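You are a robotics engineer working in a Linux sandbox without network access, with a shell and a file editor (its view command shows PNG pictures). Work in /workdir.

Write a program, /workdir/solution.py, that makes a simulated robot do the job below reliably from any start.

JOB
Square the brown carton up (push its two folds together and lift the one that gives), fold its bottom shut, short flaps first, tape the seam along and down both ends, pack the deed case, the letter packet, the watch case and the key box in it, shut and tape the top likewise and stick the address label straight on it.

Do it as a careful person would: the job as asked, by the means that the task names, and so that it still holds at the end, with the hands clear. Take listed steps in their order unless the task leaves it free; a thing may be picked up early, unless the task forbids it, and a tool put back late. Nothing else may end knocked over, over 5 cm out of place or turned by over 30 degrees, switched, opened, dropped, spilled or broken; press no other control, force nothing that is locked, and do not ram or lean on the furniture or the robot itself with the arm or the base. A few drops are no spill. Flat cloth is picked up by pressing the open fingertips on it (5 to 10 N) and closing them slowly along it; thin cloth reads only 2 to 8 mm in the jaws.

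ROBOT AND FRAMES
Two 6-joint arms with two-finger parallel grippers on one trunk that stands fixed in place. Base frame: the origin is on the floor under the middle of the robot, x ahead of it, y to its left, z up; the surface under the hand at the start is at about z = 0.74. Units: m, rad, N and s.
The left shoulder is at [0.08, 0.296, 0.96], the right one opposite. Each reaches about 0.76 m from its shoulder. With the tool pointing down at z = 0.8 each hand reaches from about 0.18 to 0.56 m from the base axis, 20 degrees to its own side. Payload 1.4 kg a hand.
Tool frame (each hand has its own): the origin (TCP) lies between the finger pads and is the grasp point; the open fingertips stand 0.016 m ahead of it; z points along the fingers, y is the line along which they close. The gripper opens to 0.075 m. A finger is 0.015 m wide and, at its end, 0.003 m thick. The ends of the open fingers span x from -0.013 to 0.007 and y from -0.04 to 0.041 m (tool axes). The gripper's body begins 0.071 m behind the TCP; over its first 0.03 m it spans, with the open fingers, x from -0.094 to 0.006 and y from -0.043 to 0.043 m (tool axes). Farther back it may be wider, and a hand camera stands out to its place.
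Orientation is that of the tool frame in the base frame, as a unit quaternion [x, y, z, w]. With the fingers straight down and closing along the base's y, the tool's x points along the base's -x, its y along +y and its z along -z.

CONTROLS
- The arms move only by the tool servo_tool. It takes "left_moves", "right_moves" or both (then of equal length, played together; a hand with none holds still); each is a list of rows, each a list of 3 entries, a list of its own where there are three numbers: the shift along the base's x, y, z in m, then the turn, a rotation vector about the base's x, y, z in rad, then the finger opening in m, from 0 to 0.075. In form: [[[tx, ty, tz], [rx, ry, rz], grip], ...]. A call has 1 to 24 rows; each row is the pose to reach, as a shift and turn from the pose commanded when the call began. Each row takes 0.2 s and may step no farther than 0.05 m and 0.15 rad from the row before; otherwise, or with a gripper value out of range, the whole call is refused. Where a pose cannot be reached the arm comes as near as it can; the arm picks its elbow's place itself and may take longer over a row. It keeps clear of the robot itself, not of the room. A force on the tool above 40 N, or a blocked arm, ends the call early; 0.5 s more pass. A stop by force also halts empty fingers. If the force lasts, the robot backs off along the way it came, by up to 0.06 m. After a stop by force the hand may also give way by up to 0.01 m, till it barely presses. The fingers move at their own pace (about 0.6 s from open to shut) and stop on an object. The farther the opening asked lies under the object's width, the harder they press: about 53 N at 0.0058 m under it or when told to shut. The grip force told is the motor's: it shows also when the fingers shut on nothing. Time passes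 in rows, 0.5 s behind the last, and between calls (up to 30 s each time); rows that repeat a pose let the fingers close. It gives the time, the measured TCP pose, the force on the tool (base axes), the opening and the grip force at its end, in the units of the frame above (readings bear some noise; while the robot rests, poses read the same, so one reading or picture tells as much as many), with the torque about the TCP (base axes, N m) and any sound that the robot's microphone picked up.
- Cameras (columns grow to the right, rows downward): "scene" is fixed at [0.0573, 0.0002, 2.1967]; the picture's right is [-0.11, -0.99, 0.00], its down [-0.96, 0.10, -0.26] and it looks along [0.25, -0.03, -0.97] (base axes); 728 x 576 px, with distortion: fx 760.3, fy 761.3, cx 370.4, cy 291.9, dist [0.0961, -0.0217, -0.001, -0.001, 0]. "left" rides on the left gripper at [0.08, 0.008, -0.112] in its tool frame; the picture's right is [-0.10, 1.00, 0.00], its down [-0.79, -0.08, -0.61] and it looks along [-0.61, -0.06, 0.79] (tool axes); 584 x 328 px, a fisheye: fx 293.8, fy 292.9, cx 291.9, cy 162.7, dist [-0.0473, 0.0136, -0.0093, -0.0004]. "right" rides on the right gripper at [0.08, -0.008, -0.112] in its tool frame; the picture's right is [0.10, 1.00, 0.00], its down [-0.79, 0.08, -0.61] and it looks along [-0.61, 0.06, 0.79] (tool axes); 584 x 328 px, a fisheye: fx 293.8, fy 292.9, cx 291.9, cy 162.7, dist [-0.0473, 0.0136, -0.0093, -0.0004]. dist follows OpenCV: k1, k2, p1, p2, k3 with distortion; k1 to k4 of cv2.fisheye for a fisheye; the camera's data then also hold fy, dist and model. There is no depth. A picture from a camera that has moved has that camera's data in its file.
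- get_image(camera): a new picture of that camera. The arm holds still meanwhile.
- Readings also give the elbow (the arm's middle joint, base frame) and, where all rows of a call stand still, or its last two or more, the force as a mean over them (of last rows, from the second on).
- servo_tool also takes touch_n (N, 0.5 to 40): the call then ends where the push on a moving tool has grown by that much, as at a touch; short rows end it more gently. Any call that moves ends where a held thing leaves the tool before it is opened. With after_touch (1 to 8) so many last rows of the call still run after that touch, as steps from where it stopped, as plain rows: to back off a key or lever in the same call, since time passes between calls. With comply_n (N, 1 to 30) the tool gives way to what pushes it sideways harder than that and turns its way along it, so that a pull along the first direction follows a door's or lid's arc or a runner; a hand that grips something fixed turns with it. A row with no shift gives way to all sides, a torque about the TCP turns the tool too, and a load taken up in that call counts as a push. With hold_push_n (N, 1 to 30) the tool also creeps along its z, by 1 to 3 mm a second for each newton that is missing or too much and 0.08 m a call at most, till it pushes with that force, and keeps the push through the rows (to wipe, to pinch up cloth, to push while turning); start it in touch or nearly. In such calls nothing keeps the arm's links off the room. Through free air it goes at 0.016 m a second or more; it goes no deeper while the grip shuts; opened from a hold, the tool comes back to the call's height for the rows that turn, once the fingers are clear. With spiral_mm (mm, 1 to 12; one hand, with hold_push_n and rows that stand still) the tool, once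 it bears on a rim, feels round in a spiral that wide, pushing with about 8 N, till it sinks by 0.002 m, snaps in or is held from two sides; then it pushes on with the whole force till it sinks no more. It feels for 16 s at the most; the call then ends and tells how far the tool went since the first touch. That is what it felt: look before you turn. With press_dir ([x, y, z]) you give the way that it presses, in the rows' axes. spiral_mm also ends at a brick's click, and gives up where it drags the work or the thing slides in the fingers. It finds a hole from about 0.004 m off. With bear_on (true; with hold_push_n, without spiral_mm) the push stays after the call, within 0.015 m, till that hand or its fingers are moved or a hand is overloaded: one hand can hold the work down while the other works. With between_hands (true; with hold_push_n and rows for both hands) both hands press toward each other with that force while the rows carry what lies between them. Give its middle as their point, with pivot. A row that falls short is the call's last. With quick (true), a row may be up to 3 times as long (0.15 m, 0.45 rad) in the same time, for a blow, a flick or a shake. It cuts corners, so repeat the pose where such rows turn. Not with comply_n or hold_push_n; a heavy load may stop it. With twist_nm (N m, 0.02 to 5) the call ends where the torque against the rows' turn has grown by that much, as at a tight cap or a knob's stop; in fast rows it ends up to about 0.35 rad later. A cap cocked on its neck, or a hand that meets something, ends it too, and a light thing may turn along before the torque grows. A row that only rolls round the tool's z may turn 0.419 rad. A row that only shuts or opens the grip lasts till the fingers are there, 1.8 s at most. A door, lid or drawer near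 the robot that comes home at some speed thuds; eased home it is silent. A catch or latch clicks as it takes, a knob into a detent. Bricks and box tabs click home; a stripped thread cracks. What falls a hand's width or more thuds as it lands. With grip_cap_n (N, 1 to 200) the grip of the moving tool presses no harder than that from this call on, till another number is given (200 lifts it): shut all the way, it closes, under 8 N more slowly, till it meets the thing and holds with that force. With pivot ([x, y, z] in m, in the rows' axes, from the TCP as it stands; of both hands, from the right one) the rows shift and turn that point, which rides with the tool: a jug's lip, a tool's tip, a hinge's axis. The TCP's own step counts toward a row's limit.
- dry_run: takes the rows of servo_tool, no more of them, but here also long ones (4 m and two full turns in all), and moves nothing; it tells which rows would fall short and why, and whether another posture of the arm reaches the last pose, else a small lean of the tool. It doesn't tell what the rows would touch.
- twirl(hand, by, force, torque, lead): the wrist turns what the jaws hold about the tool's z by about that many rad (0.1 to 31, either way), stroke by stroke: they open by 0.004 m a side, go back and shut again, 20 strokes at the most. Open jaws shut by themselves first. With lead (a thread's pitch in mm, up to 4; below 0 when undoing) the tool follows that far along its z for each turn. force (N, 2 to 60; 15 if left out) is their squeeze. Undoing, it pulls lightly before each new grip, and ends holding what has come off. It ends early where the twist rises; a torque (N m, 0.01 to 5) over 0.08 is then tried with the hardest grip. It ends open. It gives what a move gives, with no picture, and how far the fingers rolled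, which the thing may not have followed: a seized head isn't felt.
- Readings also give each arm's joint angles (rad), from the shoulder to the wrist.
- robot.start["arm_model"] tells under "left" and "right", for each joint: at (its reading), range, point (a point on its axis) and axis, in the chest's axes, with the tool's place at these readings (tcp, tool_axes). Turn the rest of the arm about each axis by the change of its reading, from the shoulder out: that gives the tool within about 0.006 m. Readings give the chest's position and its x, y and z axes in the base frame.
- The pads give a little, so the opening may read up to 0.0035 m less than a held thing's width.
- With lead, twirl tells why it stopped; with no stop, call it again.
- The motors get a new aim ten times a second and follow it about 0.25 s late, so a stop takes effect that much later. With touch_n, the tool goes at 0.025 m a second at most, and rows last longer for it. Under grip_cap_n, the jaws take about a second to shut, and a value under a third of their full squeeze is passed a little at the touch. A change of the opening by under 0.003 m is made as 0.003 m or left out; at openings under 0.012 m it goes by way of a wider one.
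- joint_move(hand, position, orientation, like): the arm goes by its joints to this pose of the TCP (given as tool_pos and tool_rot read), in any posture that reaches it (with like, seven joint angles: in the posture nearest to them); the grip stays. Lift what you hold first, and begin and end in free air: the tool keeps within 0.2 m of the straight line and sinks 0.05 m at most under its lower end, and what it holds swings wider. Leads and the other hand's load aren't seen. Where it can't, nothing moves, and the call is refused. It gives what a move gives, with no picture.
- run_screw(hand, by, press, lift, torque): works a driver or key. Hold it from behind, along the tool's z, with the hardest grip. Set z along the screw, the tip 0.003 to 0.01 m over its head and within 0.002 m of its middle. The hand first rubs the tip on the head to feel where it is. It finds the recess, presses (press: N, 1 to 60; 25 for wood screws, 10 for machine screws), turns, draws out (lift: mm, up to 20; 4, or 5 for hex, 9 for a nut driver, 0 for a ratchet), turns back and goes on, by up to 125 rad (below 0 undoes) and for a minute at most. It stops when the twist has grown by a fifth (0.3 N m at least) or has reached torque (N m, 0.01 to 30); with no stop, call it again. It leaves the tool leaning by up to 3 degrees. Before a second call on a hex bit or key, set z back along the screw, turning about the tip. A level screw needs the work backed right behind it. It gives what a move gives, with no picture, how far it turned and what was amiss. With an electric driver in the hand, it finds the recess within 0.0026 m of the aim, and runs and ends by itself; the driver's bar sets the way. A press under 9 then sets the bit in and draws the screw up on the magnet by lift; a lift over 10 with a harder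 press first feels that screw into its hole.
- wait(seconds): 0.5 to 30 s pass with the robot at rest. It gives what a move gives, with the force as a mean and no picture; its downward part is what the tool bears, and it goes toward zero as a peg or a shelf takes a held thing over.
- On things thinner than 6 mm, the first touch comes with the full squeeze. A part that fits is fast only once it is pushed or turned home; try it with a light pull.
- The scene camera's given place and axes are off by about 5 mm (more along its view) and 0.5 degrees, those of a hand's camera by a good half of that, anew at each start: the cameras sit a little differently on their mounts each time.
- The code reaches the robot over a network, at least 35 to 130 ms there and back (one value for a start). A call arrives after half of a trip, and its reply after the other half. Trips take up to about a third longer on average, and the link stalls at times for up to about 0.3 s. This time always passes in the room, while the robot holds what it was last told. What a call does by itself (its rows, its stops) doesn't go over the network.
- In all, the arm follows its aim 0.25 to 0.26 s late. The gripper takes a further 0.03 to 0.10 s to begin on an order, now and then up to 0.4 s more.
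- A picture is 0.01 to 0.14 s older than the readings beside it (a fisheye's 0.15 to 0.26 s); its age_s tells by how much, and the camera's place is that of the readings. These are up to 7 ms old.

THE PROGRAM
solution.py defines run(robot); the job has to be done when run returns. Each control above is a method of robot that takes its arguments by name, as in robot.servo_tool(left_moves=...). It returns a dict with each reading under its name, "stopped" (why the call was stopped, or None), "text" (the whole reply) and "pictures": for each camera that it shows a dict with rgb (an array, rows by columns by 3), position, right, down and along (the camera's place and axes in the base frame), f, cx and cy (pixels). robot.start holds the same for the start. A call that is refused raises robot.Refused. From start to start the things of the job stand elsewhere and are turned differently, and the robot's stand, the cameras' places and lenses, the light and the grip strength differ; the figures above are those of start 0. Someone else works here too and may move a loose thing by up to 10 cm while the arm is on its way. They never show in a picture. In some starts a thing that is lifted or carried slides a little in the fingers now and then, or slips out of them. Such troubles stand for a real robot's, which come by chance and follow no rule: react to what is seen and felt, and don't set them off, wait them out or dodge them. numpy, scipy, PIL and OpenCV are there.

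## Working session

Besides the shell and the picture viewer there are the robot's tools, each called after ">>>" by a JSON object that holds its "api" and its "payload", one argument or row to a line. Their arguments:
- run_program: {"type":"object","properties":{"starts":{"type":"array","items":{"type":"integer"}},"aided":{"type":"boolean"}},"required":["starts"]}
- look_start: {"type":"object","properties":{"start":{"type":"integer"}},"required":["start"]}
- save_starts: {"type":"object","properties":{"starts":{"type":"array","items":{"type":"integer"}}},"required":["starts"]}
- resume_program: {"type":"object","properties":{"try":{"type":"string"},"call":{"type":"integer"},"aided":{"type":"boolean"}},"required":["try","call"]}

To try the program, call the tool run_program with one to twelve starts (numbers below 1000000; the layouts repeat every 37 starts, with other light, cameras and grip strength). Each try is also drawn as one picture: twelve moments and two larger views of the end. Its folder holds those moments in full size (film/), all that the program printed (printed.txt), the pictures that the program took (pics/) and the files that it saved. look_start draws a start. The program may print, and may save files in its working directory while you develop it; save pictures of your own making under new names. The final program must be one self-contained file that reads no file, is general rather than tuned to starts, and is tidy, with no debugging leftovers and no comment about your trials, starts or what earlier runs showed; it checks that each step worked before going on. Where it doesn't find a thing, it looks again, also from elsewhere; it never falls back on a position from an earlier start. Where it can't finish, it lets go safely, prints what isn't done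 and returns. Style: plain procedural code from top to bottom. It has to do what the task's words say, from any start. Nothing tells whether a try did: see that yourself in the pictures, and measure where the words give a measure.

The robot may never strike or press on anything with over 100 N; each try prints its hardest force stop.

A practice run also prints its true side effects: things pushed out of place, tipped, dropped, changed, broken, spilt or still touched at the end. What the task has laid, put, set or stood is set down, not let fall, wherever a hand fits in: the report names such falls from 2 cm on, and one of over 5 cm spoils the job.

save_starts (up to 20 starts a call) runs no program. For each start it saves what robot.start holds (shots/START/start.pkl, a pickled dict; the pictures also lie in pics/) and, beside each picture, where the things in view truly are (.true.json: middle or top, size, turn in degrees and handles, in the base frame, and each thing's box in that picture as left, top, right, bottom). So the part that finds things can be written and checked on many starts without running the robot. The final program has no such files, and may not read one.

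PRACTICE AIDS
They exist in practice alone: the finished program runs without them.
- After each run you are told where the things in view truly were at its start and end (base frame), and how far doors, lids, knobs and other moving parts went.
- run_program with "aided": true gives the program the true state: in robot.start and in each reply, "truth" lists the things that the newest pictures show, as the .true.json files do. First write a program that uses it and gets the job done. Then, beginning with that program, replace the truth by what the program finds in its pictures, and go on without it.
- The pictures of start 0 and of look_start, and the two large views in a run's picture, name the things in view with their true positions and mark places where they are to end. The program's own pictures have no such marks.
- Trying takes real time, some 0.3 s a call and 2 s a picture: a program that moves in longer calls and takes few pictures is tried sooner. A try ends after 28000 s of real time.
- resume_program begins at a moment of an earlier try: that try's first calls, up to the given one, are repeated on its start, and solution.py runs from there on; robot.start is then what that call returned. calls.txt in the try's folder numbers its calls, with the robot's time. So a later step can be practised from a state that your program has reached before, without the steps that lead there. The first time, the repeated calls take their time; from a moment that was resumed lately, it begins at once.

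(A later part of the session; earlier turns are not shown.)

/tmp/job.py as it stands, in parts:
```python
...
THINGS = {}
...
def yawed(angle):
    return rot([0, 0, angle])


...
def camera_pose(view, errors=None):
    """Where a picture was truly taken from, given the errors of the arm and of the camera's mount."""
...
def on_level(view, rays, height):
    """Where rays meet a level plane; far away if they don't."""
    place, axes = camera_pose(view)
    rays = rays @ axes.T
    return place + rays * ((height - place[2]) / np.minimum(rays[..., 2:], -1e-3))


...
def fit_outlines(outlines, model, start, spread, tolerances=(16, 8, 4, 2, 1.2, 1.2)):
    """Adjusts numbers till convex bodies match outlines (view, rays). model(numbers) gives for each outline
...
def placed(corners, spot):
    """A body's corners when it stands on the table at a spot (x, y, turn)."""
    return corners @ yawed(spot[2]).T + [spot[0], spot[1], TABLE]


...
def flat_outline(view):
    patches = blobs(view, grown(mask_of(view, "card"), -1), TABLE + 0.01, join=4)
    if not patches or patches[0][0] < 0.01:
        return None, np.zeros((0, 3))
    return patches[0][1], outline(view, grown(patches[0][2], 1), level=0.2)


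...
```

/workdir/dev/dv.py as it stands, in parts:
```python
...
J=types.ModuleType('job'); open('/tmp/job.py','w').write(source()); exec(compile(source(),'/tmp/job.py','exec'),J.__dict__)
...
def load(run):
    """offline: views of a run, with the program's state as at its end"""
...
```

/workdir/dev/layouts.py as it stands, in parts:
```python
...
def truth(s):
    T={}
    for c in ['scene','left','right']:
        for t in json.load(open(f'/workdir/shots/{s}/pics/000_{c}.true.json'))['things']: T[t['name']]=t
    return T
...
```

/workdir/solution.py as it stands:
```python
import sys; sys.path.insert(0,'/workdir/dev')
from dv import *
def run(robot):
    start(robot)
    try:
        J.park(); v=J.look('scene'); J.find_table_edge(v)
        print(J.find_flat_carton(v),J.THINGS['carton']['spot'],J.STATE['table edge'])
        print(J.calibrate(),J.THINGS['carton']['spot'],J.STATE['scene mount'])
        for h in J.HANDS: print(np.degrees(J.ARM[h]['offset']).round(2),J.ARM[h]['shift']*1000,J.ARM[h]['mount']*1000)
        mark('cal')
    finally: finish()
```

View /workdir/v/a.png

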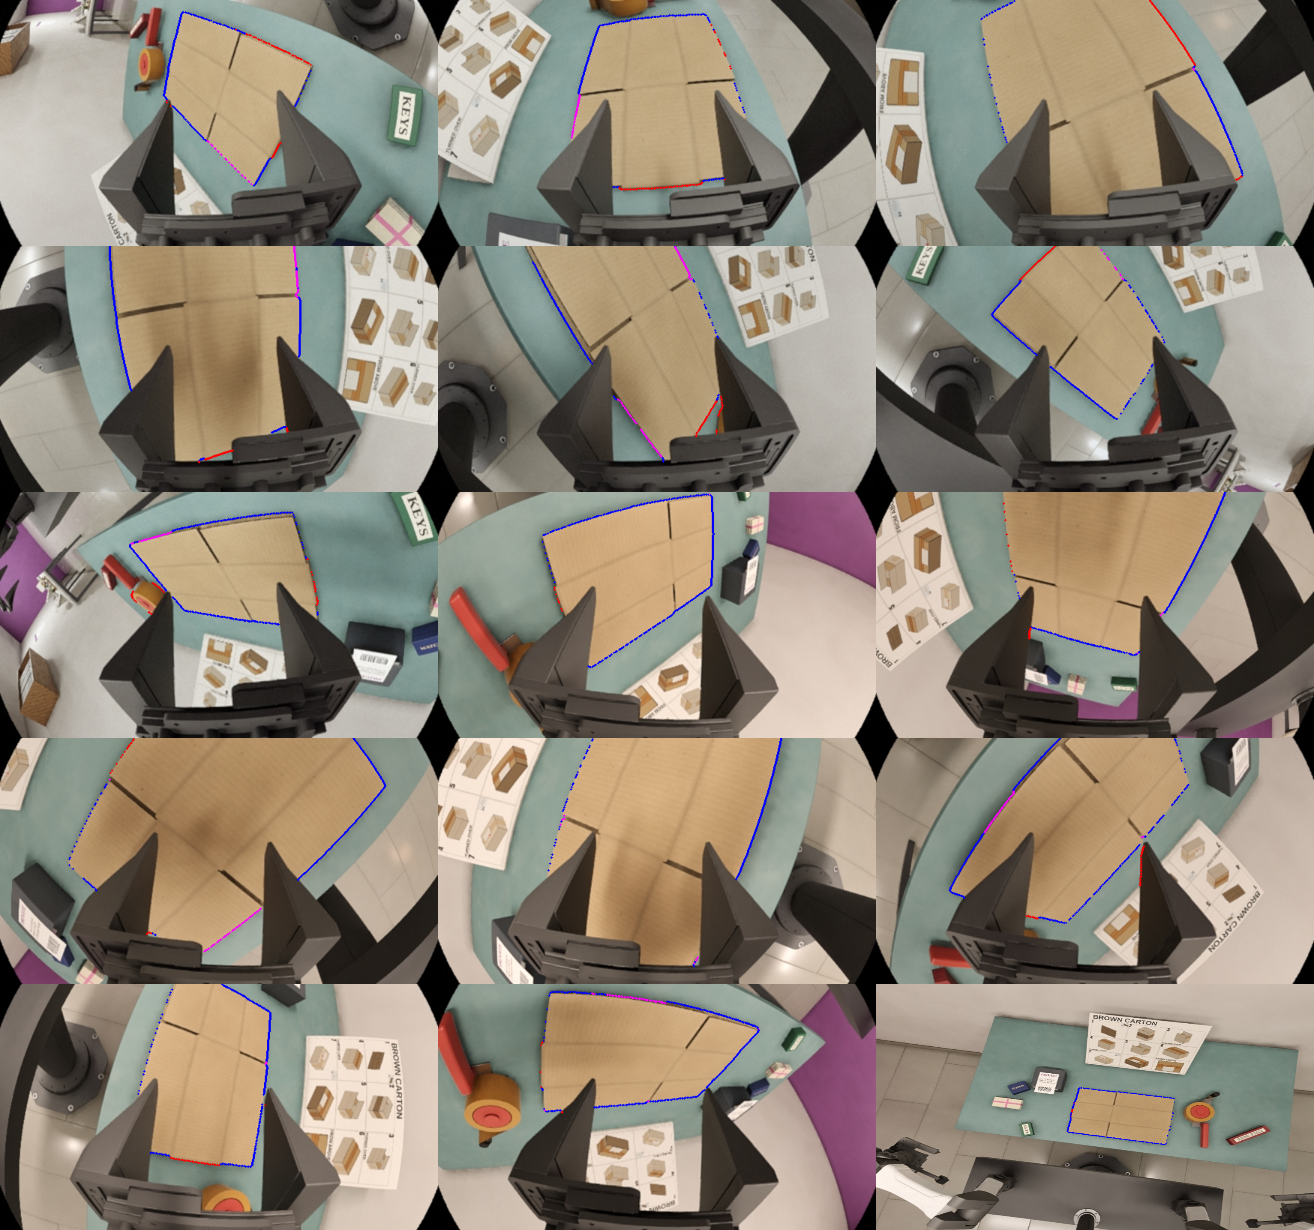

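```bash
cd /workdir; cat > dev/t2.py <<'E'
import sys,time; sys.path.insert(0,'/workdir/dev')
from dv import *
V,L=load(sys.argv[1]); V=V[1:]
TRUE=np.array(eval(sys.argv[2]))
def half(pts): return np.array([(s*x,y,z) for s in(-1,1) for x,y,z in pts])
LEFT=half([(.1312,.119,.0003),(.1312,.119,.0033),(.127,.119,.0069),(.1312,-.3,.0003),(.1312,-.3,.0033),(.127,-.3,.0222)])
RIGHT=half([(.1312,-.278,.0127),(.1312,-.278,.0095),(.127,-.278,.0061),(.1312,.2,.0127),(.1312,.2,.0095),(.127,.2,-.0114)])
base=[(v,J.flat_outline(v)[1]) for v in V]
def go(mode,fix,edge=False):
    O=[];B=[]
    for v,r in base:
        loc=(J.on_level(v,r,.746)-J.placed(np.zeros(3),J.THINGS['carton']['spot']))@J.yawed(J.THINGS['carton']['spot'][2])
        ok=abs(loc[:,0])>.06
        if mode==1: O.append((v,r[ok]));B.append(J.FLAT)
        else:
            for b,m in((LEFT,loc[:,1]>-.03),(RIGHT,loc[:,1]<-.13)):
                if (ok&m).sum()>5: O.append((v,r[ok&m]));B.append(b)
    parts = {"scene": slice(3, 9), "left": slice(9, 24), "right": slice(24, 39)}
    arm_spread = [0.011, 0.009, 0.009, 0.02, 0.03, 0.011] + [0.003] * 3 + [0.003] * 3 + [0.004] * 3
    spread = ([1e-5]*3 if fix else [0.05, 0.05, 0.1]) + [0.005] * 3 + [0.007] * 3 + arm_spread * 2+[.002 if edge else 1e-6]*3
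    start=np.r_[TRUE,np.zeros(39)]
    def grow(b,n): return b+np.c_[np.sign(b[:,0])*n[39],np.where(b[:,1]>0,n[40],-n[41]),0*b[:,2]]
    model=lambda n:[(J.camera_pose(v,n[parts[v['camera']]]),J.placed(grow(b,n),n)) for (v,_),b in zip(O,B)]
    n,m=J.fit_outlines(O,model,start,spread); a=abs(np.concatenate(m))
    print(mode,fix,'med %.2f p90 %.2f'%(np.median(a),np.percentile(a,90)),(n[:3]-TRUE)*1000,n[39:]*1000,'scene',(n[3:9]*1000).round(1))
    for h in J.HANDS: x=n[parts[h]]; print('    ',np.degrees(x[:6]).round(2),(x[6:]*1000).round(1))
go(1,0);go(2,0);go(2,1);go(2,0,1);go(2,1,1)
E
time python dev/t2.py 020 "[.475,.04,0]"
```

```text
1 0 med 0.41 p90 2.35 [1.06  4.118 8.948] [-0.  0.  0.] scene [ 1.4  1.9 -0.5  5.  -2.7  4.1]
     [-0.49  0.15 -0.21  1.41  1.6  -1.05] [ 1.2 -0.5 -1.1  2.7 -2.6 -3.1 -1.  -0.6  3.1]
     [-0.52 -0.7   0.7  -1.45 -1.71  0.07] [-1.7 -0.2 -1.1  1.3  3.   2.2  0.1 -2.5 -0.5]
2 0 med 0.28 p90 0.87 [-0.627  3.426  8.654] [-0. -0. -0.] scene [ 1.   1.9 -1.   4.4 -1.4  5.1]
     [-0.25  0.02 -0.14  1.39  1.64 -0.88] [ 1.5 -0.1 -2.4  2.9 -3.7 -2.8 -1.1 -1.1  2.9]
     [-0.32 -0.32  0.58 -1.39 -1.64 -0.07] [-1.8 -0.6 -0.4  0.6  2.9  0.5 -0.  -1.4 -0.8]
2 1 med 0.28 p90 0.86 [-0.  0.  0.] [-0. -0. -0.] scene [ 1.2  1.1 -1.2  3.2 -1.5  0.1]
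     [ 0.12  0.03 -0.16  1.36  1.66 -1.  ] [ 3.2 -0.6 -2.2  2.8 -3.7 -2.6 -1.3 -0.8  3.2]
     [-0.71 -0.31  0.63 -1.43 -1.63  0.01] [-3.4 -1.  -0.4  0.8  2.9  0.2 -0.5 -1.6 -0.6]
2 0 med 0.27 p90 0.83 [-1.364  3.455  8.698] [-0.687 -0.721 -0.726] scene [ 1.3  1.7 -2.4  4.2 -0.9  4.7]
     [-0.18  0.08 -0.19  1.42  1.65 -0.82] [ 1.3  0.1 -2.3  2.4 -3.8 -1.7 -1.  -1.1  2.8]
     [-0.25 -0.26  0.55 -1.34 -1.62 -0.02] [-1.7 -0.8 -0.4  0.2  3.   1.2 -0.1 -1.6 -0.7]
2 1 med 0.27 p90 0.82 [-0.  0.  0.] [-0.652 -0.544 -0.954] scene [ 1.6  1.  -2.5  2.9 -1.5  0.3]
     [ 0.16  0.08 -0.23  1.4   1.66 -0.97] [ 3.5 -0.4 -2.2  2.2 -3.7 -1.4 -1.4 -0.8  3.1]
     [-0.65 -0.27  0.59 -1.39 -1.61  0.06] [-2.8 -0.9 -0.4  0.3  3.   0.9 -0.4 -1.7 -0.5]
real	0m16.016s
user	0m17.819s
sys	0m0.242s
```

```bash
cd /workdir; ls runs; for r in runs/00[4-9]* runs/01[0-2]*; do echo "== $r"; wc -l $r/solution.py $r/printed.txt | head -2; done; cat runs/007*/solution.py | head -80
```

```text
003_start3
004_start3
005_start3
006_start3
007_start35
008_start35
009_start35
009_start4
010_start35
011_start35
012_start35
013_start35
014_start35
015_start35
016_start35
017_start35
018_start35
019_start35
020_start4
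== runs/004_start3
  15 runs/004_start3/solution.py
  16 runs/004_start3/printed.txt
== runs/005_start3
  25 runs/005_start3/solution.py
  23 runs/005_start3/printed.txt
== runs/006_start3
  21 runs/006_start3/solution.py
  21 runs/006_start3/printed.txt
== runs/007_start35
  22 runs/007_start35/solution.py
  22 runs/007_start35/printed.txt
== runs/008_start35
  22 runs/008_start35/solution.py
  21 runs/008_start35/printed.txt
== runs/009_start35
  20 runs/009_start35/solution.py
   9 runs/009_start35/printed.txt
== runs/009_start4
  20 runs/009_start4/solution.py
   1 runs/009_start4/printed.txt
== runs/010_start35
  21 runs/010_start35/solution.py
  17 runs/010_start35/printed.txt
== runs/011_start35
  22 runs/011_start35/solution.py
  37 runs/011_start35/printed.txt
== runs/012_start35
  17 runs/012_start35/solution.py
  34 runs/012_start35/printed.txt
import sys; sys.path.insert(0,'/workdir/dev')
from lib import *
def run(robot):
    init(robot)
    go({'right':[([.3,-.3,1.0],DOWN)],'left':[([.3,.3,1.0],DOWN)]})
    RL=DOWN; RR=rv([.15,0,0])@DOWN
    xc=.425
    jgo({'right':([xc,-.305,.85],RR),'left':([xc-.03,.125,.85],RL)},{'right':0.,'left':0.})
    go({'right':[tip([xc,-.305,.76],RR)],'left':[tip([xc-.03,.123,.76],RL)]})
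    for h in H:
        rel(h,[0,0,-.03],step=.01,touch_n=5); st(h,'table'); rel(h,[0,0,.001])
    rel('left',[0,-.008,0],step=.005)
    rel('right',[0,.03,0],step=.005,touch_n=5); st('right'); st('left')
    carton_state('pushed')
    p0=S['cmd']['right'][0]; t0=tip_of('left')
    for a0,a1 in [(0,15),(15,45),(45,90),(90,115)]:
        A=np.radians(np.linspace(a0,a1,8)[1:])
        P=[(p0+[0,.16*(1-np.cos(a))+.002,.16*np.sin(a)],RR) for a in A]
        L=[tip(t0,rv([-max(0,a-.6)*.65,0,0])@DOWN) for a in A]
        play({'right':P,'left':L}); st('right'); st('left'); carton_state(a1)
    rel('right',[0,-.15,0]); carton_state('released')
    robot.wait(seconds=5); carton_state('5 s')
```

```bash
cd /workdir; for r in 008_start35 010_start35 011_start35 012_start35; do echo "=========== $r"; tail -n +3 runs/$r/solution.py; cut -c1-170 runs/$r/printed.txt | head -24; done
```

```text
=========== 008_start35
def run(robot):
    init(robot)
    go({'right':[([.3,-.3,1.0],DOWN)],'left':[([.3,.3,1.0],DOWN)]})
    RL=DOWN; RR=rv([.15,0,0])@DOWN
    xc=.425
    jgo({'right':([xc,-.305,.85],RR),'left':([xc-.07,.125,.85],RL)},{'right':0.,'left':0.})
    go({'right':[tip([xc,-.305,.755],RR)],'left':[tip([xc-.07,.123,.755],RL)]})
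    for h in H:
        rel(h,[0,0,-.03],step=.01,touch_n=5); st(h,'table'); rel(h,[0,0,.002])
    rel('left',[0,-.008,0],step=.005)
    rel('right',[0,.022,0],step=.005); st('right'); st('left')
    carton_state('pushed')
    p0=S['cmd']['right'][0]; t0=tip_of('left')
    for a0,a1 in [(0,15),(15,45),(45,90),(90,110)]:
        A=np.radians(np.linspace(a0,a1,8)[1:])
        P=[(p0+[0,.16*(1-np.cos(a))+.002,.16*np.sin(a)],RR) for a in A]
        L=[tip(t0,rv([-max(0,a-.7)*.6,0,0])@DOWN) for a in A]
        play({'right':P,'left':L}); st('right'); st('left'); carton_state(a1)
    rel('right',[0,-.15,0]); carton_state('released')
    robot.wait(seconds=5); carton_state('5 s')
   STOP stopped in row 4 (left hand): the force on the tool changed by as much as was asked; the commanded pose now lies on the row's line, as far along as th
table l t6 p [0.3553 0.1228 0.7553] err [0. 0. 0.] rot [0. 0. 0.] F [ 1.6 -0.2  3. ] w 0.0
   STOP stopped in row 4 (right hand): the force on the tool changed by as much as was asked; the commanded pose now lies on the row's line, as far along as t
table r t8 p [ 0.4254 -0.3067  0.7555] err [0. 0. 0.] rot [0. 0. 0.] F [-0.2  0.6 -0.7] w 0.0
 r t12 p [ 0.4249 -0.2849  0.7562] err [-0.5 -0.2 -1.3] rot [-0.1  0.1  0.2] F [-0.4 -1.   0.1] w 0.0
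 l t12 p [0.3557 0.1148 0.7567] err [ 0.4 -0.  -0.6] rot [-0.2 -0.1 -0.2] F [-0.7  0.2  0.5] w 0.0
pushed babo 0 | bato 0 | bawa 178 | frbo 0 | frto 0 | lebo 0 | leto 0 | lewa 2 | ribo -0
 r t14 p [ 0.4248 -0.2784  0.7946] err [-0.6 -1.2 -4.3] rot [-0.2  0.  -0.1] F [ 0.5  0.9 -0.1] w 0.0
 l t14 p [0.3555 0.1152 0.7567] err [ 0.2  0.5 -0.6] rot [-0.2 -0.1 -0.3] F [ 0.6  0.9 -0.1] w 0.0
15 babo 0 | bato 0 | bawa 178 | frbo -0 | frto 0 | lebo 0 | leto 0 | lewa 2 | ribo -0
 r t16 p [ 0.4255 -0.2377  0.8675] err [ 0.1 -1.9 -3.1] rot [-0.1  0.  -0.1] F [ 0.6 -0.5 -0.7] w 0.0
 l t16 p [0.3558 0.1165 0.7556] err [ 0.5  0.9 -1.7] rot [0.5 0.2 0.3] F [ 0.8 -0.1  0.1] w 0.0
45 babo 0 | bato 0 | bawa 178 | frbo 0 | frto 0 | lebo 0 | leto 0 | lewa 2 | ribo -0
 r t18 p [ 0.4249 -0.1229  0.9172] err [-0.5 -0.2 -0.3] rot [ 0.2 -0.1 -0. ] F [-2.3 -0.7 -1.4] w 0.0
 l t18 p [0.3562 0.1236 0.7544] err [ 0.9  0.9 -0.8] rot [0.1 0.1 0.2] F [1.  0.  0.5] w 0.0
90 babo 0 | bato 0 | bawa 178 | frbo 0 | frto 0 | lebo 0 | leto 0 | lewa 2 | ribo -0
 r t20 p [ 0.4254 -0.0669  0.9067] err [ 0.   1.1 -1.2] rot [ 0.2 -0.1  0.1] F [-1.6 -0.1  0.1] w 0.0
 l t20 p [0.3548 0.1267 0.7517] err [-0.5  1.3 -1.5] rot [0.4 0.1 0.2] F [-1.5 -0.5  0.6] w 0.0
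110 babo 0 | bato 0 | bawa 178 | frbo 0 | frto 0 | lebo 0 | leto 0 | lewa 2 | ribo -0
released babo 0 | bato 0 | bawa 178 | frbo 0 | frto 0 | lebo 0 | leto 0 | lewa 2 | ribo -0
5 s babo 0 | bato 0 | bawa 178 | frbo 0 | frto 0 | lebo 0 | leto 0 | lewa 2 | ribo -0
=========== 010_start35
def run(robot):
    init(robot)
    go({'right':[([.3,-.3,1.0],DOWN)],'left':[([.3,.3,1.0],DOWN)]})
    RL=DOWN; RR=rv([.15,0,0])@DOWN
    xc=.425
    jgo({'right':([xc,-.305,.85],RR),'left':([xc-.03,.125,.85],RL)},{'right':0.,'left':0.})
    go({'right':[tip([xc-.02,-.305,.755],RR)],'left':[tip([xc-.03,.123,.755],RL)]})
    go({'right':[tip([xc-.02,-.305,.742],RR)],'left':[tip([xc-.03,.123,.742],RL)]},step=.005)
    go({'right':[tip([xc-.02,-.282,.742],RR)],'left':[tip([xc-.03,.104,.742],RL)]},step=.005)
    st('right'); st('left')
    carton_state('pushed'); pic('left'); pic('right')
    p0=S['cmd']['right'][0]; t0=tip_of('left')
    for a0,a1 in [(0,15),(15,45),(45,90),(90,105)]:
        A=np.radians(np.linspace(a0,a1,8)[1:])
        P=[(p0+[0,.16*(1-np.cos(a))+.002,.16*np.sin(a)],RR) for a in A]
        L=[tip(t0,rv([-max(0,a-.7)*.6,0,0])@DOWN) for a in A]
        play({'right':P,'left':L}); st('right'); st('left'); carton_state(a1); pic('right')
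    rel('right',[0,-.15,0]); carton_state('released')
    robot.wait(seconds=5); carton_state('5 s')
 r t7 p [ 0.4044 -0.2898  0.7571] err [-0.6 -5.4 -0.7] rot [-1.   0.1  0.2] F [ 0.6 -2.  -1. ] w 0.0
 l t7 p [0.3942 0.1092 0.7589] err [-0.8  5.2  0.9] rot [ 1.5  0.1 -0.6] F [1.  1.3 3. ] w 0.0
pushed babo 0 | bato 0 | bawa 178 | frbo 0 | frto 0 | lebo 0 | leto 0 | lewa 2 | ribo -0
 r t9 p [ 0.4054 -0.2852  0.7975] err [ 0.4 -8.3 -1.7] rot [-1.9 -0.1  0.4] F [-0.3 -2.1 -0.2] w 0.0
 l t9 p [0.3937 0.1102 0.7591] err [-1.3  6.2  1.1] rot [ 1.8  0.1 -0.6] F [1.  2.  2.5] w 0.0
15 C [0.425, -0.004, 0.754] yaw -89.0 tilt 6 | babo 0 | bawa 178 | frbo 0 | lebo 0 | leto 0 | lewa 2 | ribo -0 | riwa 2
 r t12 p [ 0.4029 -0.2542  0.8675] err [ -2.1 -18.7  -3.5] rot [-5.  0.  1.] F [-0.8 -8.   0.5] w 0.0
 l t12 p [0.3915 0.1222 0.7588] err [-3.5 17.4  0.8] rot [ 5.   0.4 -0.6] F [2.1 4.9 4.3] w 0.0
45 C [0.422, 0.012, 0.775] yaw -89.0 tilt 16 | babo 0 | bato 0 | bawa 178 | frbo 0 | lebo 0 | leto 0 | lewa 2 | ribo -0 | riwa 2
 r t14 p [ 0.3858 -0.2042  0.9281] err [-19.2 -81.8  10.3] rot [-21.3   3.2   4.1] F [  0.1 -25.4  12.7] w 0.0
 l t14 p [0.3879 0.1396 0.7514] err [-7.1 27.6 -4.5] rot [ 8.3 -2.2 -6.5] F [-7.5  6.8 21.7] w 0.0
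90 C [0.415, 0.028, 0.794] yaw -92.0 tilt 26 | babo 0 | bato 0 | bawa 178 | frbo 0 | lebo 0 | leto 0 | lewa 2 | ribo -0 | riwa 2
 r t16 p [ 0.4027 -0.0903  0.9123] err [-2.3 -9.3 -0.1] rot [-2.1  0.2  0.1] F [-1.3 -2.2 -0.7] w 0.0
 l t16 p [0.3955 0.12   0.7503] err [ 0.5  5.9 -4.1] rot [ 2.1 -0.5 -0.2] F [0.5 2.  0. ] w 0.0
105 C [0.427, -0.006, 0.744] yaw -90.0 tilt 1 | babo 0 | bato 0 | bawa 78 | frbo 0 | lebo 0 | leto 0 | lewa 102 | ribo -0 | riwa 102
released C [0.426, -0.009, 0.742] yaw -90.0 tilt 0 | babo 0 | bato 0 | bawa 145 | frbo 0 | lebo 0 | leto 0 | lewa 35 | ribo -0 | riwa 35
5 s C [0.426, -0.009, 0.742] yaw -90.0 tilt 0 | babo 0 | bato 0 | bawa 145 | frbo 0 | lebo 0 | leto 0 | lewa 35 | ribo -0 | riwa 35
=========== 011_start35
def run(robot):
    init(robot)
    rel('left',[-.02,.02,.12])
    t,az=.85,-.4
    z=np.array([np.sin(t)*np.cos(az),np.sin(t)*np.sin(az),-np.cos(t)]); RL=frame(z,np.cross(Z,z))
    mv('left',*tip([.25,.1,.87],RL)); mv('left',*tip([.27,.02,.77],RL)); mv('left',*tip([.312,.0,.76],RL))
    mv('left',*tip([.312,.0,.728],RL),step=.01); st('left')
    RR=rv([.6,0,0])@DOWN; yh=-.13
    def P(a,yh): a=np.radians(a); return tip([.41,yh-.145*np.cos(a),.743+.145*np.sin(a)],RR)
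    def sweep(a0,a1): play({'right':[P(a,yh) for a in np.linspace(a0,a1,int(abs(a1-a0)/8)+2)]})
    mv('right',*tip([.41,-.29,.9],RR)); mv('right',*tip([.41,-.29,.83],RR)); mv('right',*P(28,yh))
    sweep(28,92); st('right'); carton_state('90'); robot.wait(seconds=30); S['r']=robot.wait(seconds=1); st('right'); carton_state('90+30s')
    sweep(92,28); carton_state('rel')
    sweep(28,92)
    go({'left':[(S['cmd']['left'][0]+[0,-.1,0],None)],'right':[(S['cmd']['right'][0]+[0,-.1,0],None)]},step=.015); yh-=.1
    carton_state('shifted')
    for a in (125,150,172):
        sweep(92 if a==125 else 60,a); st('right'); st('left'); carton_state(a)
        sweep(a,60); carton_state('rel')
    robot.wait(seconds=20); carton_state('20 s')
   STOP stopped in row 3 (left hand): the force on the tool passed its limit at 60 N (the readings are from after the stop) (hand on the robot's body); the co
   NOTE ["left hand out of reach, approached as far as the arm can: row 1 (row 1: the arm would meet the robot's body; short by 0.032 m and 0.0 rad)", 'stops so far: 1, t
   NOTE ["left hand out of reach, approached as far as the arm can: row 1 (row 1: the arm would meet the robot's body; short by 0.01 m and 0.0 rad)", 'stops so far: 1, th
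 l t31 p [0.2481 0.0701 0.8472] err [0. 0. 0.] rot [0. 0. 0.] F [-4.5 12.8 23.2] w 0.0
   NOTE ['stops so far: 1, the hardest at 60 N']
   NOTE ['stops so far: 1, the hardest at 60 N']
   NOTE ['stops so far: 1, the hardest at 60 N']
   NOTE ['stops so far: 1, the hardest at 60 N']
 r t37 p [ 0.4087 -0.135   0.9004] err [-1.3 -1.  -0.7] rot [-0.4  0.2  0.2] F [-0.8 -1.9 -0.3] w 0.0
90 C [0.428, 0.053, 0.745] yaw -91.0 tilt 1 | babo 0 | bato 0 | bawa 115 | frbo 0 | lebo 0 | lewa 65 | ribo 0 | rito 0 | riwa 65
 r t69 p [ 0.4087 -0.135   0.9005] err [-1.3 -1.  -0.6] rot [-0.4  0.2  0.2] F [-0.5 -0.5 -0.4] w 0.0
90+30s C [0.428, 0.053, 0.745] yaw -91.0 tilt 1 | babo 0 | bato 0 | bawa 115 | frbo 0 | lebo 0 | lewa 65 | ribo -0 | rito -0 | riwa 65
   NOTE ['stops so far: 1, the hardest at 60 N']
rel C [0.428, 0.054, 0.742] yaw -91.0 tilt 0 | babo 0 | bato 0 | bawa 145 | frbo 0 | lebo 0 | lewa 35 | ribo -0 | rito -0
   NOTE ['stops so far: 1, the hardest at 60 N']
   STOP stopped in row 2 (left hand): the force on the tool passed its limit at 40 N (the readings are from after the stop); the commanded pose is now the mea
shifted C [0.428, 0.054, 0.742] yaw -91.0 tilt 0 | babo 0 | bato 0 | bawa 145 | frbo 0 | frto 0 | lebo 0 | leto 0 | lewa 35 | ribo -0
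Traceback (most recent call last):
  File "solution.py", line 20, in run
    sweep(92 if a==125 else 60,a); st('right'); st('left'); carton_state(a)
=========== 012_start35
def run(robot):
    init(robot); carton_state('0'); st('left'); st('right')
    rel('left',[0,.03,.14])
    t,az=.5,-.2
    z=np.array([np.sin(t)*np.cos(az),np.sin(t)*np.sin(az),-np.cos(t)]); RL=frame(z,[0,-1,0])
    mv('left',*tip([.27,.1,.89],RL)); mv('left',*tip([.275,.0,.80],RL)); mv('left',*tip([.28,.0,.76],RL)); mv('left',*tip([.308,.0,.755],RL))
    mv('left',*tip([.308,.0,.73],RL),step=.01); st('left'); carton_state('held')
    RR=rv([.6,0,0])@DOWN; yh=-.13
    def P(a,yh): a=np.radians(a); return tip([.43,yh-.145*np.cos(a),.743+.145*np.sin(a)],RR)
    def sweep(a0,a1): play({'right':[P(a,yh) for a in np.linspace(a0,a1,int(abs(a1-a0)/8)+2)]})
    mv('right',*tip([.43,-.29,.9],RR)); mv('right',*tip([.43,-.29,.83],RR)); mv('right',*P(28,yh))
    for a in (70,95,115,135,155,172):
        sweep(28 if a==70 else 30,a); st('right'); carton_state(a)
        sweep(a,30); carton_state('rel')
    robot.wait(seconds=20); carton_state('20 s')
0 C [0.426, -0.009, 0.742] yaw -90.0 tilt 0 | babo 0 | bato 0 | bawa 145 | frbo 0 | lebo 0 | leto 0 | lewa 35 | ribo -0 | riwa 35
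 l t23 p [0.3952 0.1171 0.7525] err [0. 0. 0.] rot [0. 0. 0.] F [-0.6  0.8  0.2] w 0.0
 r t23 p [ 0.406  -0.2329  0.9112] err [0. 0. 0.] rot [0. 0. 0.] F [ 1.5 -0.7  0.5] w 0.0
   WARN {('left', 'ik'): (np.float64(-0.26), 10, 11)}
   NOTE ['left hand out of reach, approached as far as the arm can: row 11 (row 11: joint 6 at its end (1 is at the shoulder); short by 0.016 m and 0.157 rad)']
   WARN {('left', 'ik'): (np.float64(-0.491), 3, 4)}
   NOTE ['left hand out of reach, approached as far as the arm can: row 1 (row 1: joint 6 at its end (1 is at the shoulder); short by 0.033 m and 0.035 rad)']
   WARN {('left', 'ik'): (np.float64(-0.475), 4, 5), ('left', 'plate'): (np.float64(-0.004), 4, 5)}
   NOTE ['left hand out of reach, approached as far as the arm can: row 1 (row 1: joint 6 at its end (1 is at the shoulder); short by 0.03 m and 0.035 rad)']
   WARN {('left', 'ik'): (np.float64(-0.391), 4, 5)}
   NOTE ['left hand out of reach, approached as far as the arm can: row 1 (row 1: joint 6 at its end (1 is at the shoulder); short by 0.03 m and 0.035 rad)']
   WARN {('left', 'ik'): (np.float64(-0.391), 18, 19)}
   NOTE ['left hand out of reach, approached as far as the arm can: row 1 (row 1: joint 6 at its end (1 is at the shoulder); short by 0.006 m and 0.017 rad)']
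 l t31 p [0.2805 0.1    0.8944] err [0. 0. 0.] rot [0. 0. 0.] F [-1.3 -0.3  0.1] w 0.0
held C [0.425, -0.009, 0.742] yaw -90.0 tilt 0 | babo 0 | bato 0 | bawa 146 | frbo 0 | lebo 0 | lewa 34 | ribo 0 | riwa 34
 r t36 p [ 0.4296 -0.1875  0.8918] err [-0.4  1.1 -0.7] rot [ 0.2 -0.5  0.1] F [ 2.  -1.  -0.4] w 0.0
70 C [0.425, 0.045, 0.742] yaw -90.0 tilt 0 | babo 0 | bato 0 | bawa 132 | frbo 0 | lebo 0 | lewa 48 | ribo -0 | rito -0 | riwa 48
rel C [0.425, 0.045, 0.742] yaw -90.0 tilt 0 | bato 0 | bawa 145 | frbo 0 | lebo 0 | lewa 35 | ribo -0 | rito -0 | riwa 35
 r t41 p [ 0.4278 -0.1237  0.9022] err [-2.2  2.7  1.5] rot [ 0.6 -0.4  0.1] F [-0.5 -0.4 -0.1] w 0.0
95 C [0.425, 0.045, 0.742] yaw -90.0 tilt 0 | babo 0 | bato 0 | bawa 145 | frbo 0 | frto 0 | lebo 0 | lewa 35 | ribo -0 | riwa 35
rel C [0.425, 0.045, 0.742] yaw -90.0 tilt 0 | bato 0 | bawa 145 | frbo 0 | lebo 0 | lewa 35 | ribo -0 | rito -0 | riwa 35
 r t46 p [ 0.4281 -0.0754  0.8889] err [-1.9  2.4  1.3] rot [ 0.6 -0.5 -0. ] F [ 1.2 -0.2  0.4] w 0.0
115 C [0.425, 0.045, 0.742] yaw -90.0 tilt 0 | babo 0 | bato 0 | bawa 145 | frbo 0 | frto 0 | lebo 0 | lewa 35 | ribo -0 | riwa 35
rel C [0.425, 0.045, 0.742] yaw -90.0 tilt 0 | bato 0 | bawa 145 | frbo 0 | lebo 0 | lewa 35 | ribo -0 | rito -0 | riwa 35
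```

```bash
cd /workdir; cat dev/layouts.py | head -40; cat > dev/plan.py <<'E'
import sys; sys.path.insert(0,'/workdir/dev')
from dv import *
from layouts import truth
import cv2
def spots(s):
    T=truth(s); o={}
    for n,t in T.items():
        if 'centre' in t and 'yaw' in t and not n.startswith('brown carton '): o[n]=np.r_[t['centre'][:2],np.radians(t['yaw'])]
    return o
if __name__=='__main__':
    for s in range(37):
        o=spots(s); print(s,' '.join('%s(%.2f,%.2f,%.0f)'%(n.split()[-1][:2] if 'case' not in n else n[:2],v[0],v[1],np.degrees(v[2])) for n,v in sorted(o.items())))
E
python dev/plan.py
```

```text
from cam import *
def truth(s):
    T={}
    for c in ['scene','left','right']:
        for t in json.load(open(f'/workdir/shots/{s}/pics/000_{c}.true.json'))['things']: T[t['name']]=t
    return T
def topview(c,z=.74,res=.004,x0=.05,x1=1.0,y0=-.75,y1=.75):
    xs=np.arange(x1,x0,-res);ys=np.arange(y1,y0,-res)
    P=np.stack(list(np.meshgrid(xs,ys,indexing='ij'))+[np.full((len(xs),len(ys)),z)],-1)
    uv=project(c,P).astype(np.float32)
    return cv2.remap(c['rgb'],uv[...,0],uv[...,1],cv2.INTER_LINEAR)
if __name__=='__main__':
    ims=[]
    for s in range(37):
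        c=load(f'/workdir/shots/{s}/pics/000_scene'); im=topview(c,res=.0045)
        px=lambda x,y:(int((.75-y)/.0045),int((1-x)/.0045))
        for y in(.3,-.3): cv2.circle(im,px(.06,y),3,(255,255,0),-1)
        cv2.rectangle(im,px(.45,.12),px(.29,-.12),(255,0,255),1)
        cv2.putText(im,str(s),(3,15),0,.5,(255,255,0),1); ims.append(im)
    while len(ims)%6: ims.append(ims[0]*0)
    Image.fromarray(np.vstack([np.hstack(ims[i:i+6]) for i in range(0,len(ims),6)])).save('../v/a.png')
0 la(0.61,0.32,-112) ca(0.41,0.10,-74) de(0.39,-0.52,-169) bo(0.40,0.36,18) pa(0.27,0.27,-82) gu(0.46,-0.27,2) wa(0.51,0.41,96)
1 la(0.63,0.28,-115) de(0.57,-0.41,164) bo(0.50,0.28,133) fe(0.66,0.27,-115) pa(0.36,0.34,-49) gu(0.54,-0.28,-5) wa(0.50,0.42,109)
2 la(0.60,0.39,-121) de(0.57,-0.47,-89) bo(0.69,0.18,-110) fe(0.62,0.37,-121) pa(0.45,0.28,-26) wa(0.38,0.46,-155)
3 la(0.59,0.28,-90) ca(0.47,0.04,-90) de(0.53,-0.53,45) bo(0.65,0.09,-161) fe(0.62,0.28,-90) pa(0.38,0.30,-106) wa(0.47,0.43,66)
4 la(0.59,0.28,-90) ca(0.47,0.04,-90) de(0.45,-0.54,128) bo(0.33,0.32,23) pa(0.46,0.42,-90) gu(0.50,-0.35,5) wa(0.56,0.40,126)
5 la(0.56,0.34,-99) ca(0.32,0.05,-73) de(0.34,-0.48,-20) bo(0.46,0.27,-80) pa(0.33,0.34,70) gu(0.41,-0.31,-16) wa(0.45,0.48,-164)
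6 la(0.63,0.28,-112) ca(0.49,-0.00,-72) de(0.51,-0.53,-158) bo(0.46,0.29,99) fe(0.65,0.27,-112) pa(0.34,0.19,-65) wa(0.51,0.42,107)
7 la(0.73,0.35,-85) ca(0.48,0.15,-69) de(0.53,-0.46,14) bo(0.64,0.29,50) pa(0.47,0.37,34) gu(0.59,-0.22,21) wa(0.45,0.50,-46)
8 la(0.69,0.44,-107) ca(0.49,0.20,-103) de(0.64,-0.36,-175) bo(0.42,0.53,-173) pa(0.40,0.41,-43) gu(0.56,-0.17,12) wa(0.62,0.59,-44)
9 la(0.58,0.28,-90) ca(0.45,0.01,-64) de(0.49,-0.53,-163) bo(0.68,-0.00,156) fe(0.61,0.28,-90) pa(0.44,0.27,-125) gu(0.47,-0.35,1) wa(0.45,0.39,7)
10 la(0.46,0.47,-91) ca(0.34,0.17,-86) de(0.32,-0.37,10) bo(0.56,0.21,-72) fe(0.48,0.47,-91) pa(0.31,0.37,112) gu(0.43,-0.17,13) wa(0.35,0.52,170)
11 la(0.60,0.36,-109) ca(0.37,0.17,-84) de(0.65,-0.39,168) bo(0.50,0.36,-74) fe(0.62,0.35,-109) pa(0.38,0.39,106) wa(0.39,0.55,-64)
12 la(0.54,0.23,-90) ca(0.42,-0.01,-90) de(0.50,-0.57,-42) bo(0.49,0.37,4) pa(0.40,0.23,8) gu(0.45,-0.40,5) wa(0.30,0.35,110)
13 la(0.49,0.33,-90) ca(0.38,0.09,-90) de(0.41,-0.47,164) bo(0.37,0.26,-87) fe(0.52,0.33,-90) pa(0.26,0.28,-104) wa(0.34,0.49,81)
14 la(0.56,0.23,-101) de(0.35,-0.55,80) bo(0.64,0.01,-145) fe(0.59,0.23,-101) pa(0.31,0.26,-167) gu(0.48,-0.33,8) wa(0.41,0.35,1)
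15 la(0.60,0.45,-82) de(0.46,-0.43,-162) bo(0.56,0.33,-179) pa(0.41,0.41,-40) gu(0.53,-0.21,16) wa(0.74,0.25,-52)
16 la(0.53,0.41,-78) de(0.45,-0.43,-170) bo(0.26,0.45,-103) fe(0.55,0.42,-78) pa(0.34,0.36,-3) gu(0.46,-0.27,5) wa(0.38,0.47,137)
17 la(0.47,0.20,-64) ca(0.34,0.02,-93) de(0.44,-0.56,-26) bo(0.28,0.37,29) fe(0.50,0.21,-64) pa(0.29,0.23,-148) wa(0.49,0.40,-105)
18 la(0.64,0.33,-90) de(0.54,-0.48,-86) bo(0.39,0.33,-172) pa(0.49,0.43,66) wa(0.62,0.45,-100)
19 la(0.54,0.38,-90) ca(0.45,0.12,-94) de(0.49,-0.45,113) bo(0.43,0.35,77) fe(0.57,0.38,-90) pa(0.31,0.48,110) wa(0.42,0.54,-101)
20 la(0.57,0.33,-125) ca(0.38,0.05,-73) de(0.39,-0.47,140) bo(0.29,0.28,-2) fe(0.59,0.31,-125) pa(0.31,0.37,0) wa(0.47,0.49,173)
21 la(0.59,0.38,-90) de(0.41,-0.42,107) bo(0.48,0.31,27) fe(0.62,0.38,-90) pa(0.39,0.38,-87) gu(0.50,-0.25,5) wa(0.49,0.52,-169)
22 la(0.51,0.46,-98) de(0.42,-0.41,-120) bo(0.56,0.28,96) fe(0.53,0.45,-98) pa(0.26,0.46,-100) gu(0.39,-0.19,-7) wa(0.40,0.45,68)
23 la(0.71,0.37,-75) de(0.63,-0.47,-47) bo(0.58,0.34,161) pa(0.43,0.45,48) gu(0.62,-0.22,7) wa(0.55,0.53,-94)
24 la(0.67,0.35,-69) ca(0.48,0.20,-104) de(0.45,-0.45,127) bo(0.67,0.12,-179) pa(0.36,0.40,-144) gu(0.53,-0.26,-16) wa(0.48,0.40,-161)
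25 la(0.66,0.27,-100) ca(0.49,0.04,-88) de(0.61,-0.49,108) bo(0.71,-0.06,-74) pa(0.45,0.34,67) wa(0.65,0.45,148)
26 la(0.52,0.26,-64) ca(0.42,0.03,-93) de(0.41,-0.56,124) bo(0.38,0.24,-42) fe(0.55,0.27,-64) pa(0.23,0.20,82) wa(0.29,0.43,153)
27 la(0.73,0.40,-79) de(0.53,-0.34,15) bo(0.37,0.36,71) pa(0.44,0.56,65) gu(0.60,-0.19,9) wa(0.62,0.57,-136)
28 la(0.61,0.31,-59) ca(0.36,0.07,-87) de(0.46,-0.48,10) bo(0.36,0.49,20) fe(0.63,0.32,-59) pa(0.35,0.30,-90) wa(0.45,0.29,8)
29 la(0.49,0.28,-90) ca(0.45,0.05,-99) de(0.41,-0.56,-30) bo(0.44,0.40,62) fe(0.52,0.28,-90) pa(0.24,0.29,-177) gu(0.40,-0.35,5) wa(0.31,0.44,-130)
30 la(0.55,0.34,-73) de(0.44,-0.50,-52) bo(0.42,0.26,-21) fe(0.57,0.35,-73) pa(0.31,0.31,-99) gu(0.44,-0.28,5) wa(0.55,0.49,64)
31 la(0.61,0.31,-95) de(0.53,-0.45,170) bo(0.60,0.45,60) pa(0.37,0.32,-35) wa(0.45,0.45,118)
32 la(0.53,0.33,-84) ca(0.33,0.07,-73) de(0.37,-0.46,150) bo(0.35,0.27,-16) fe(0.55,0.34,-84) pa(0.30,0.36,19) wa(0.32,0.51,-39)
33 la(0.57,0.21,-104) ca(0.45,-0.04,-87) de(0.36,-0.52,-4) bo(0.43,0.20,-80) pa(0.32,0.18,-67) gu(0.53,-0.39,-2) wa(0.35,0.32,85)
34 la(0.59,0.33,-90) de(0.54,-0.43,176) bo(0.66,0.18,-114) fe(0.62,0.33,-90) pa(0.37,0.30,-16) gu(0.50,-0.30,5) wa(0.49,0.48,-139)
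35 la(0.54,0.23,-90) de(0.46,-0.57,143) bo(0.42,0.22,-23) fe(0.57,0.23,-90) pa(0.31,0.28,-116) gu(0.45,-0.40,5) wa(0.43,0.40,-21)
36 la(0.58,0.43,-61) de(0.47,-0.37,-39) bo(0.40,0.41,-67) pa(0.29,0.43,-104) gu(0.51,-0.21,-5) wa(0.30,0.59,78)
```

```bash
cd /workdir/dev; python layouts.py
```

```text
(no output)
```

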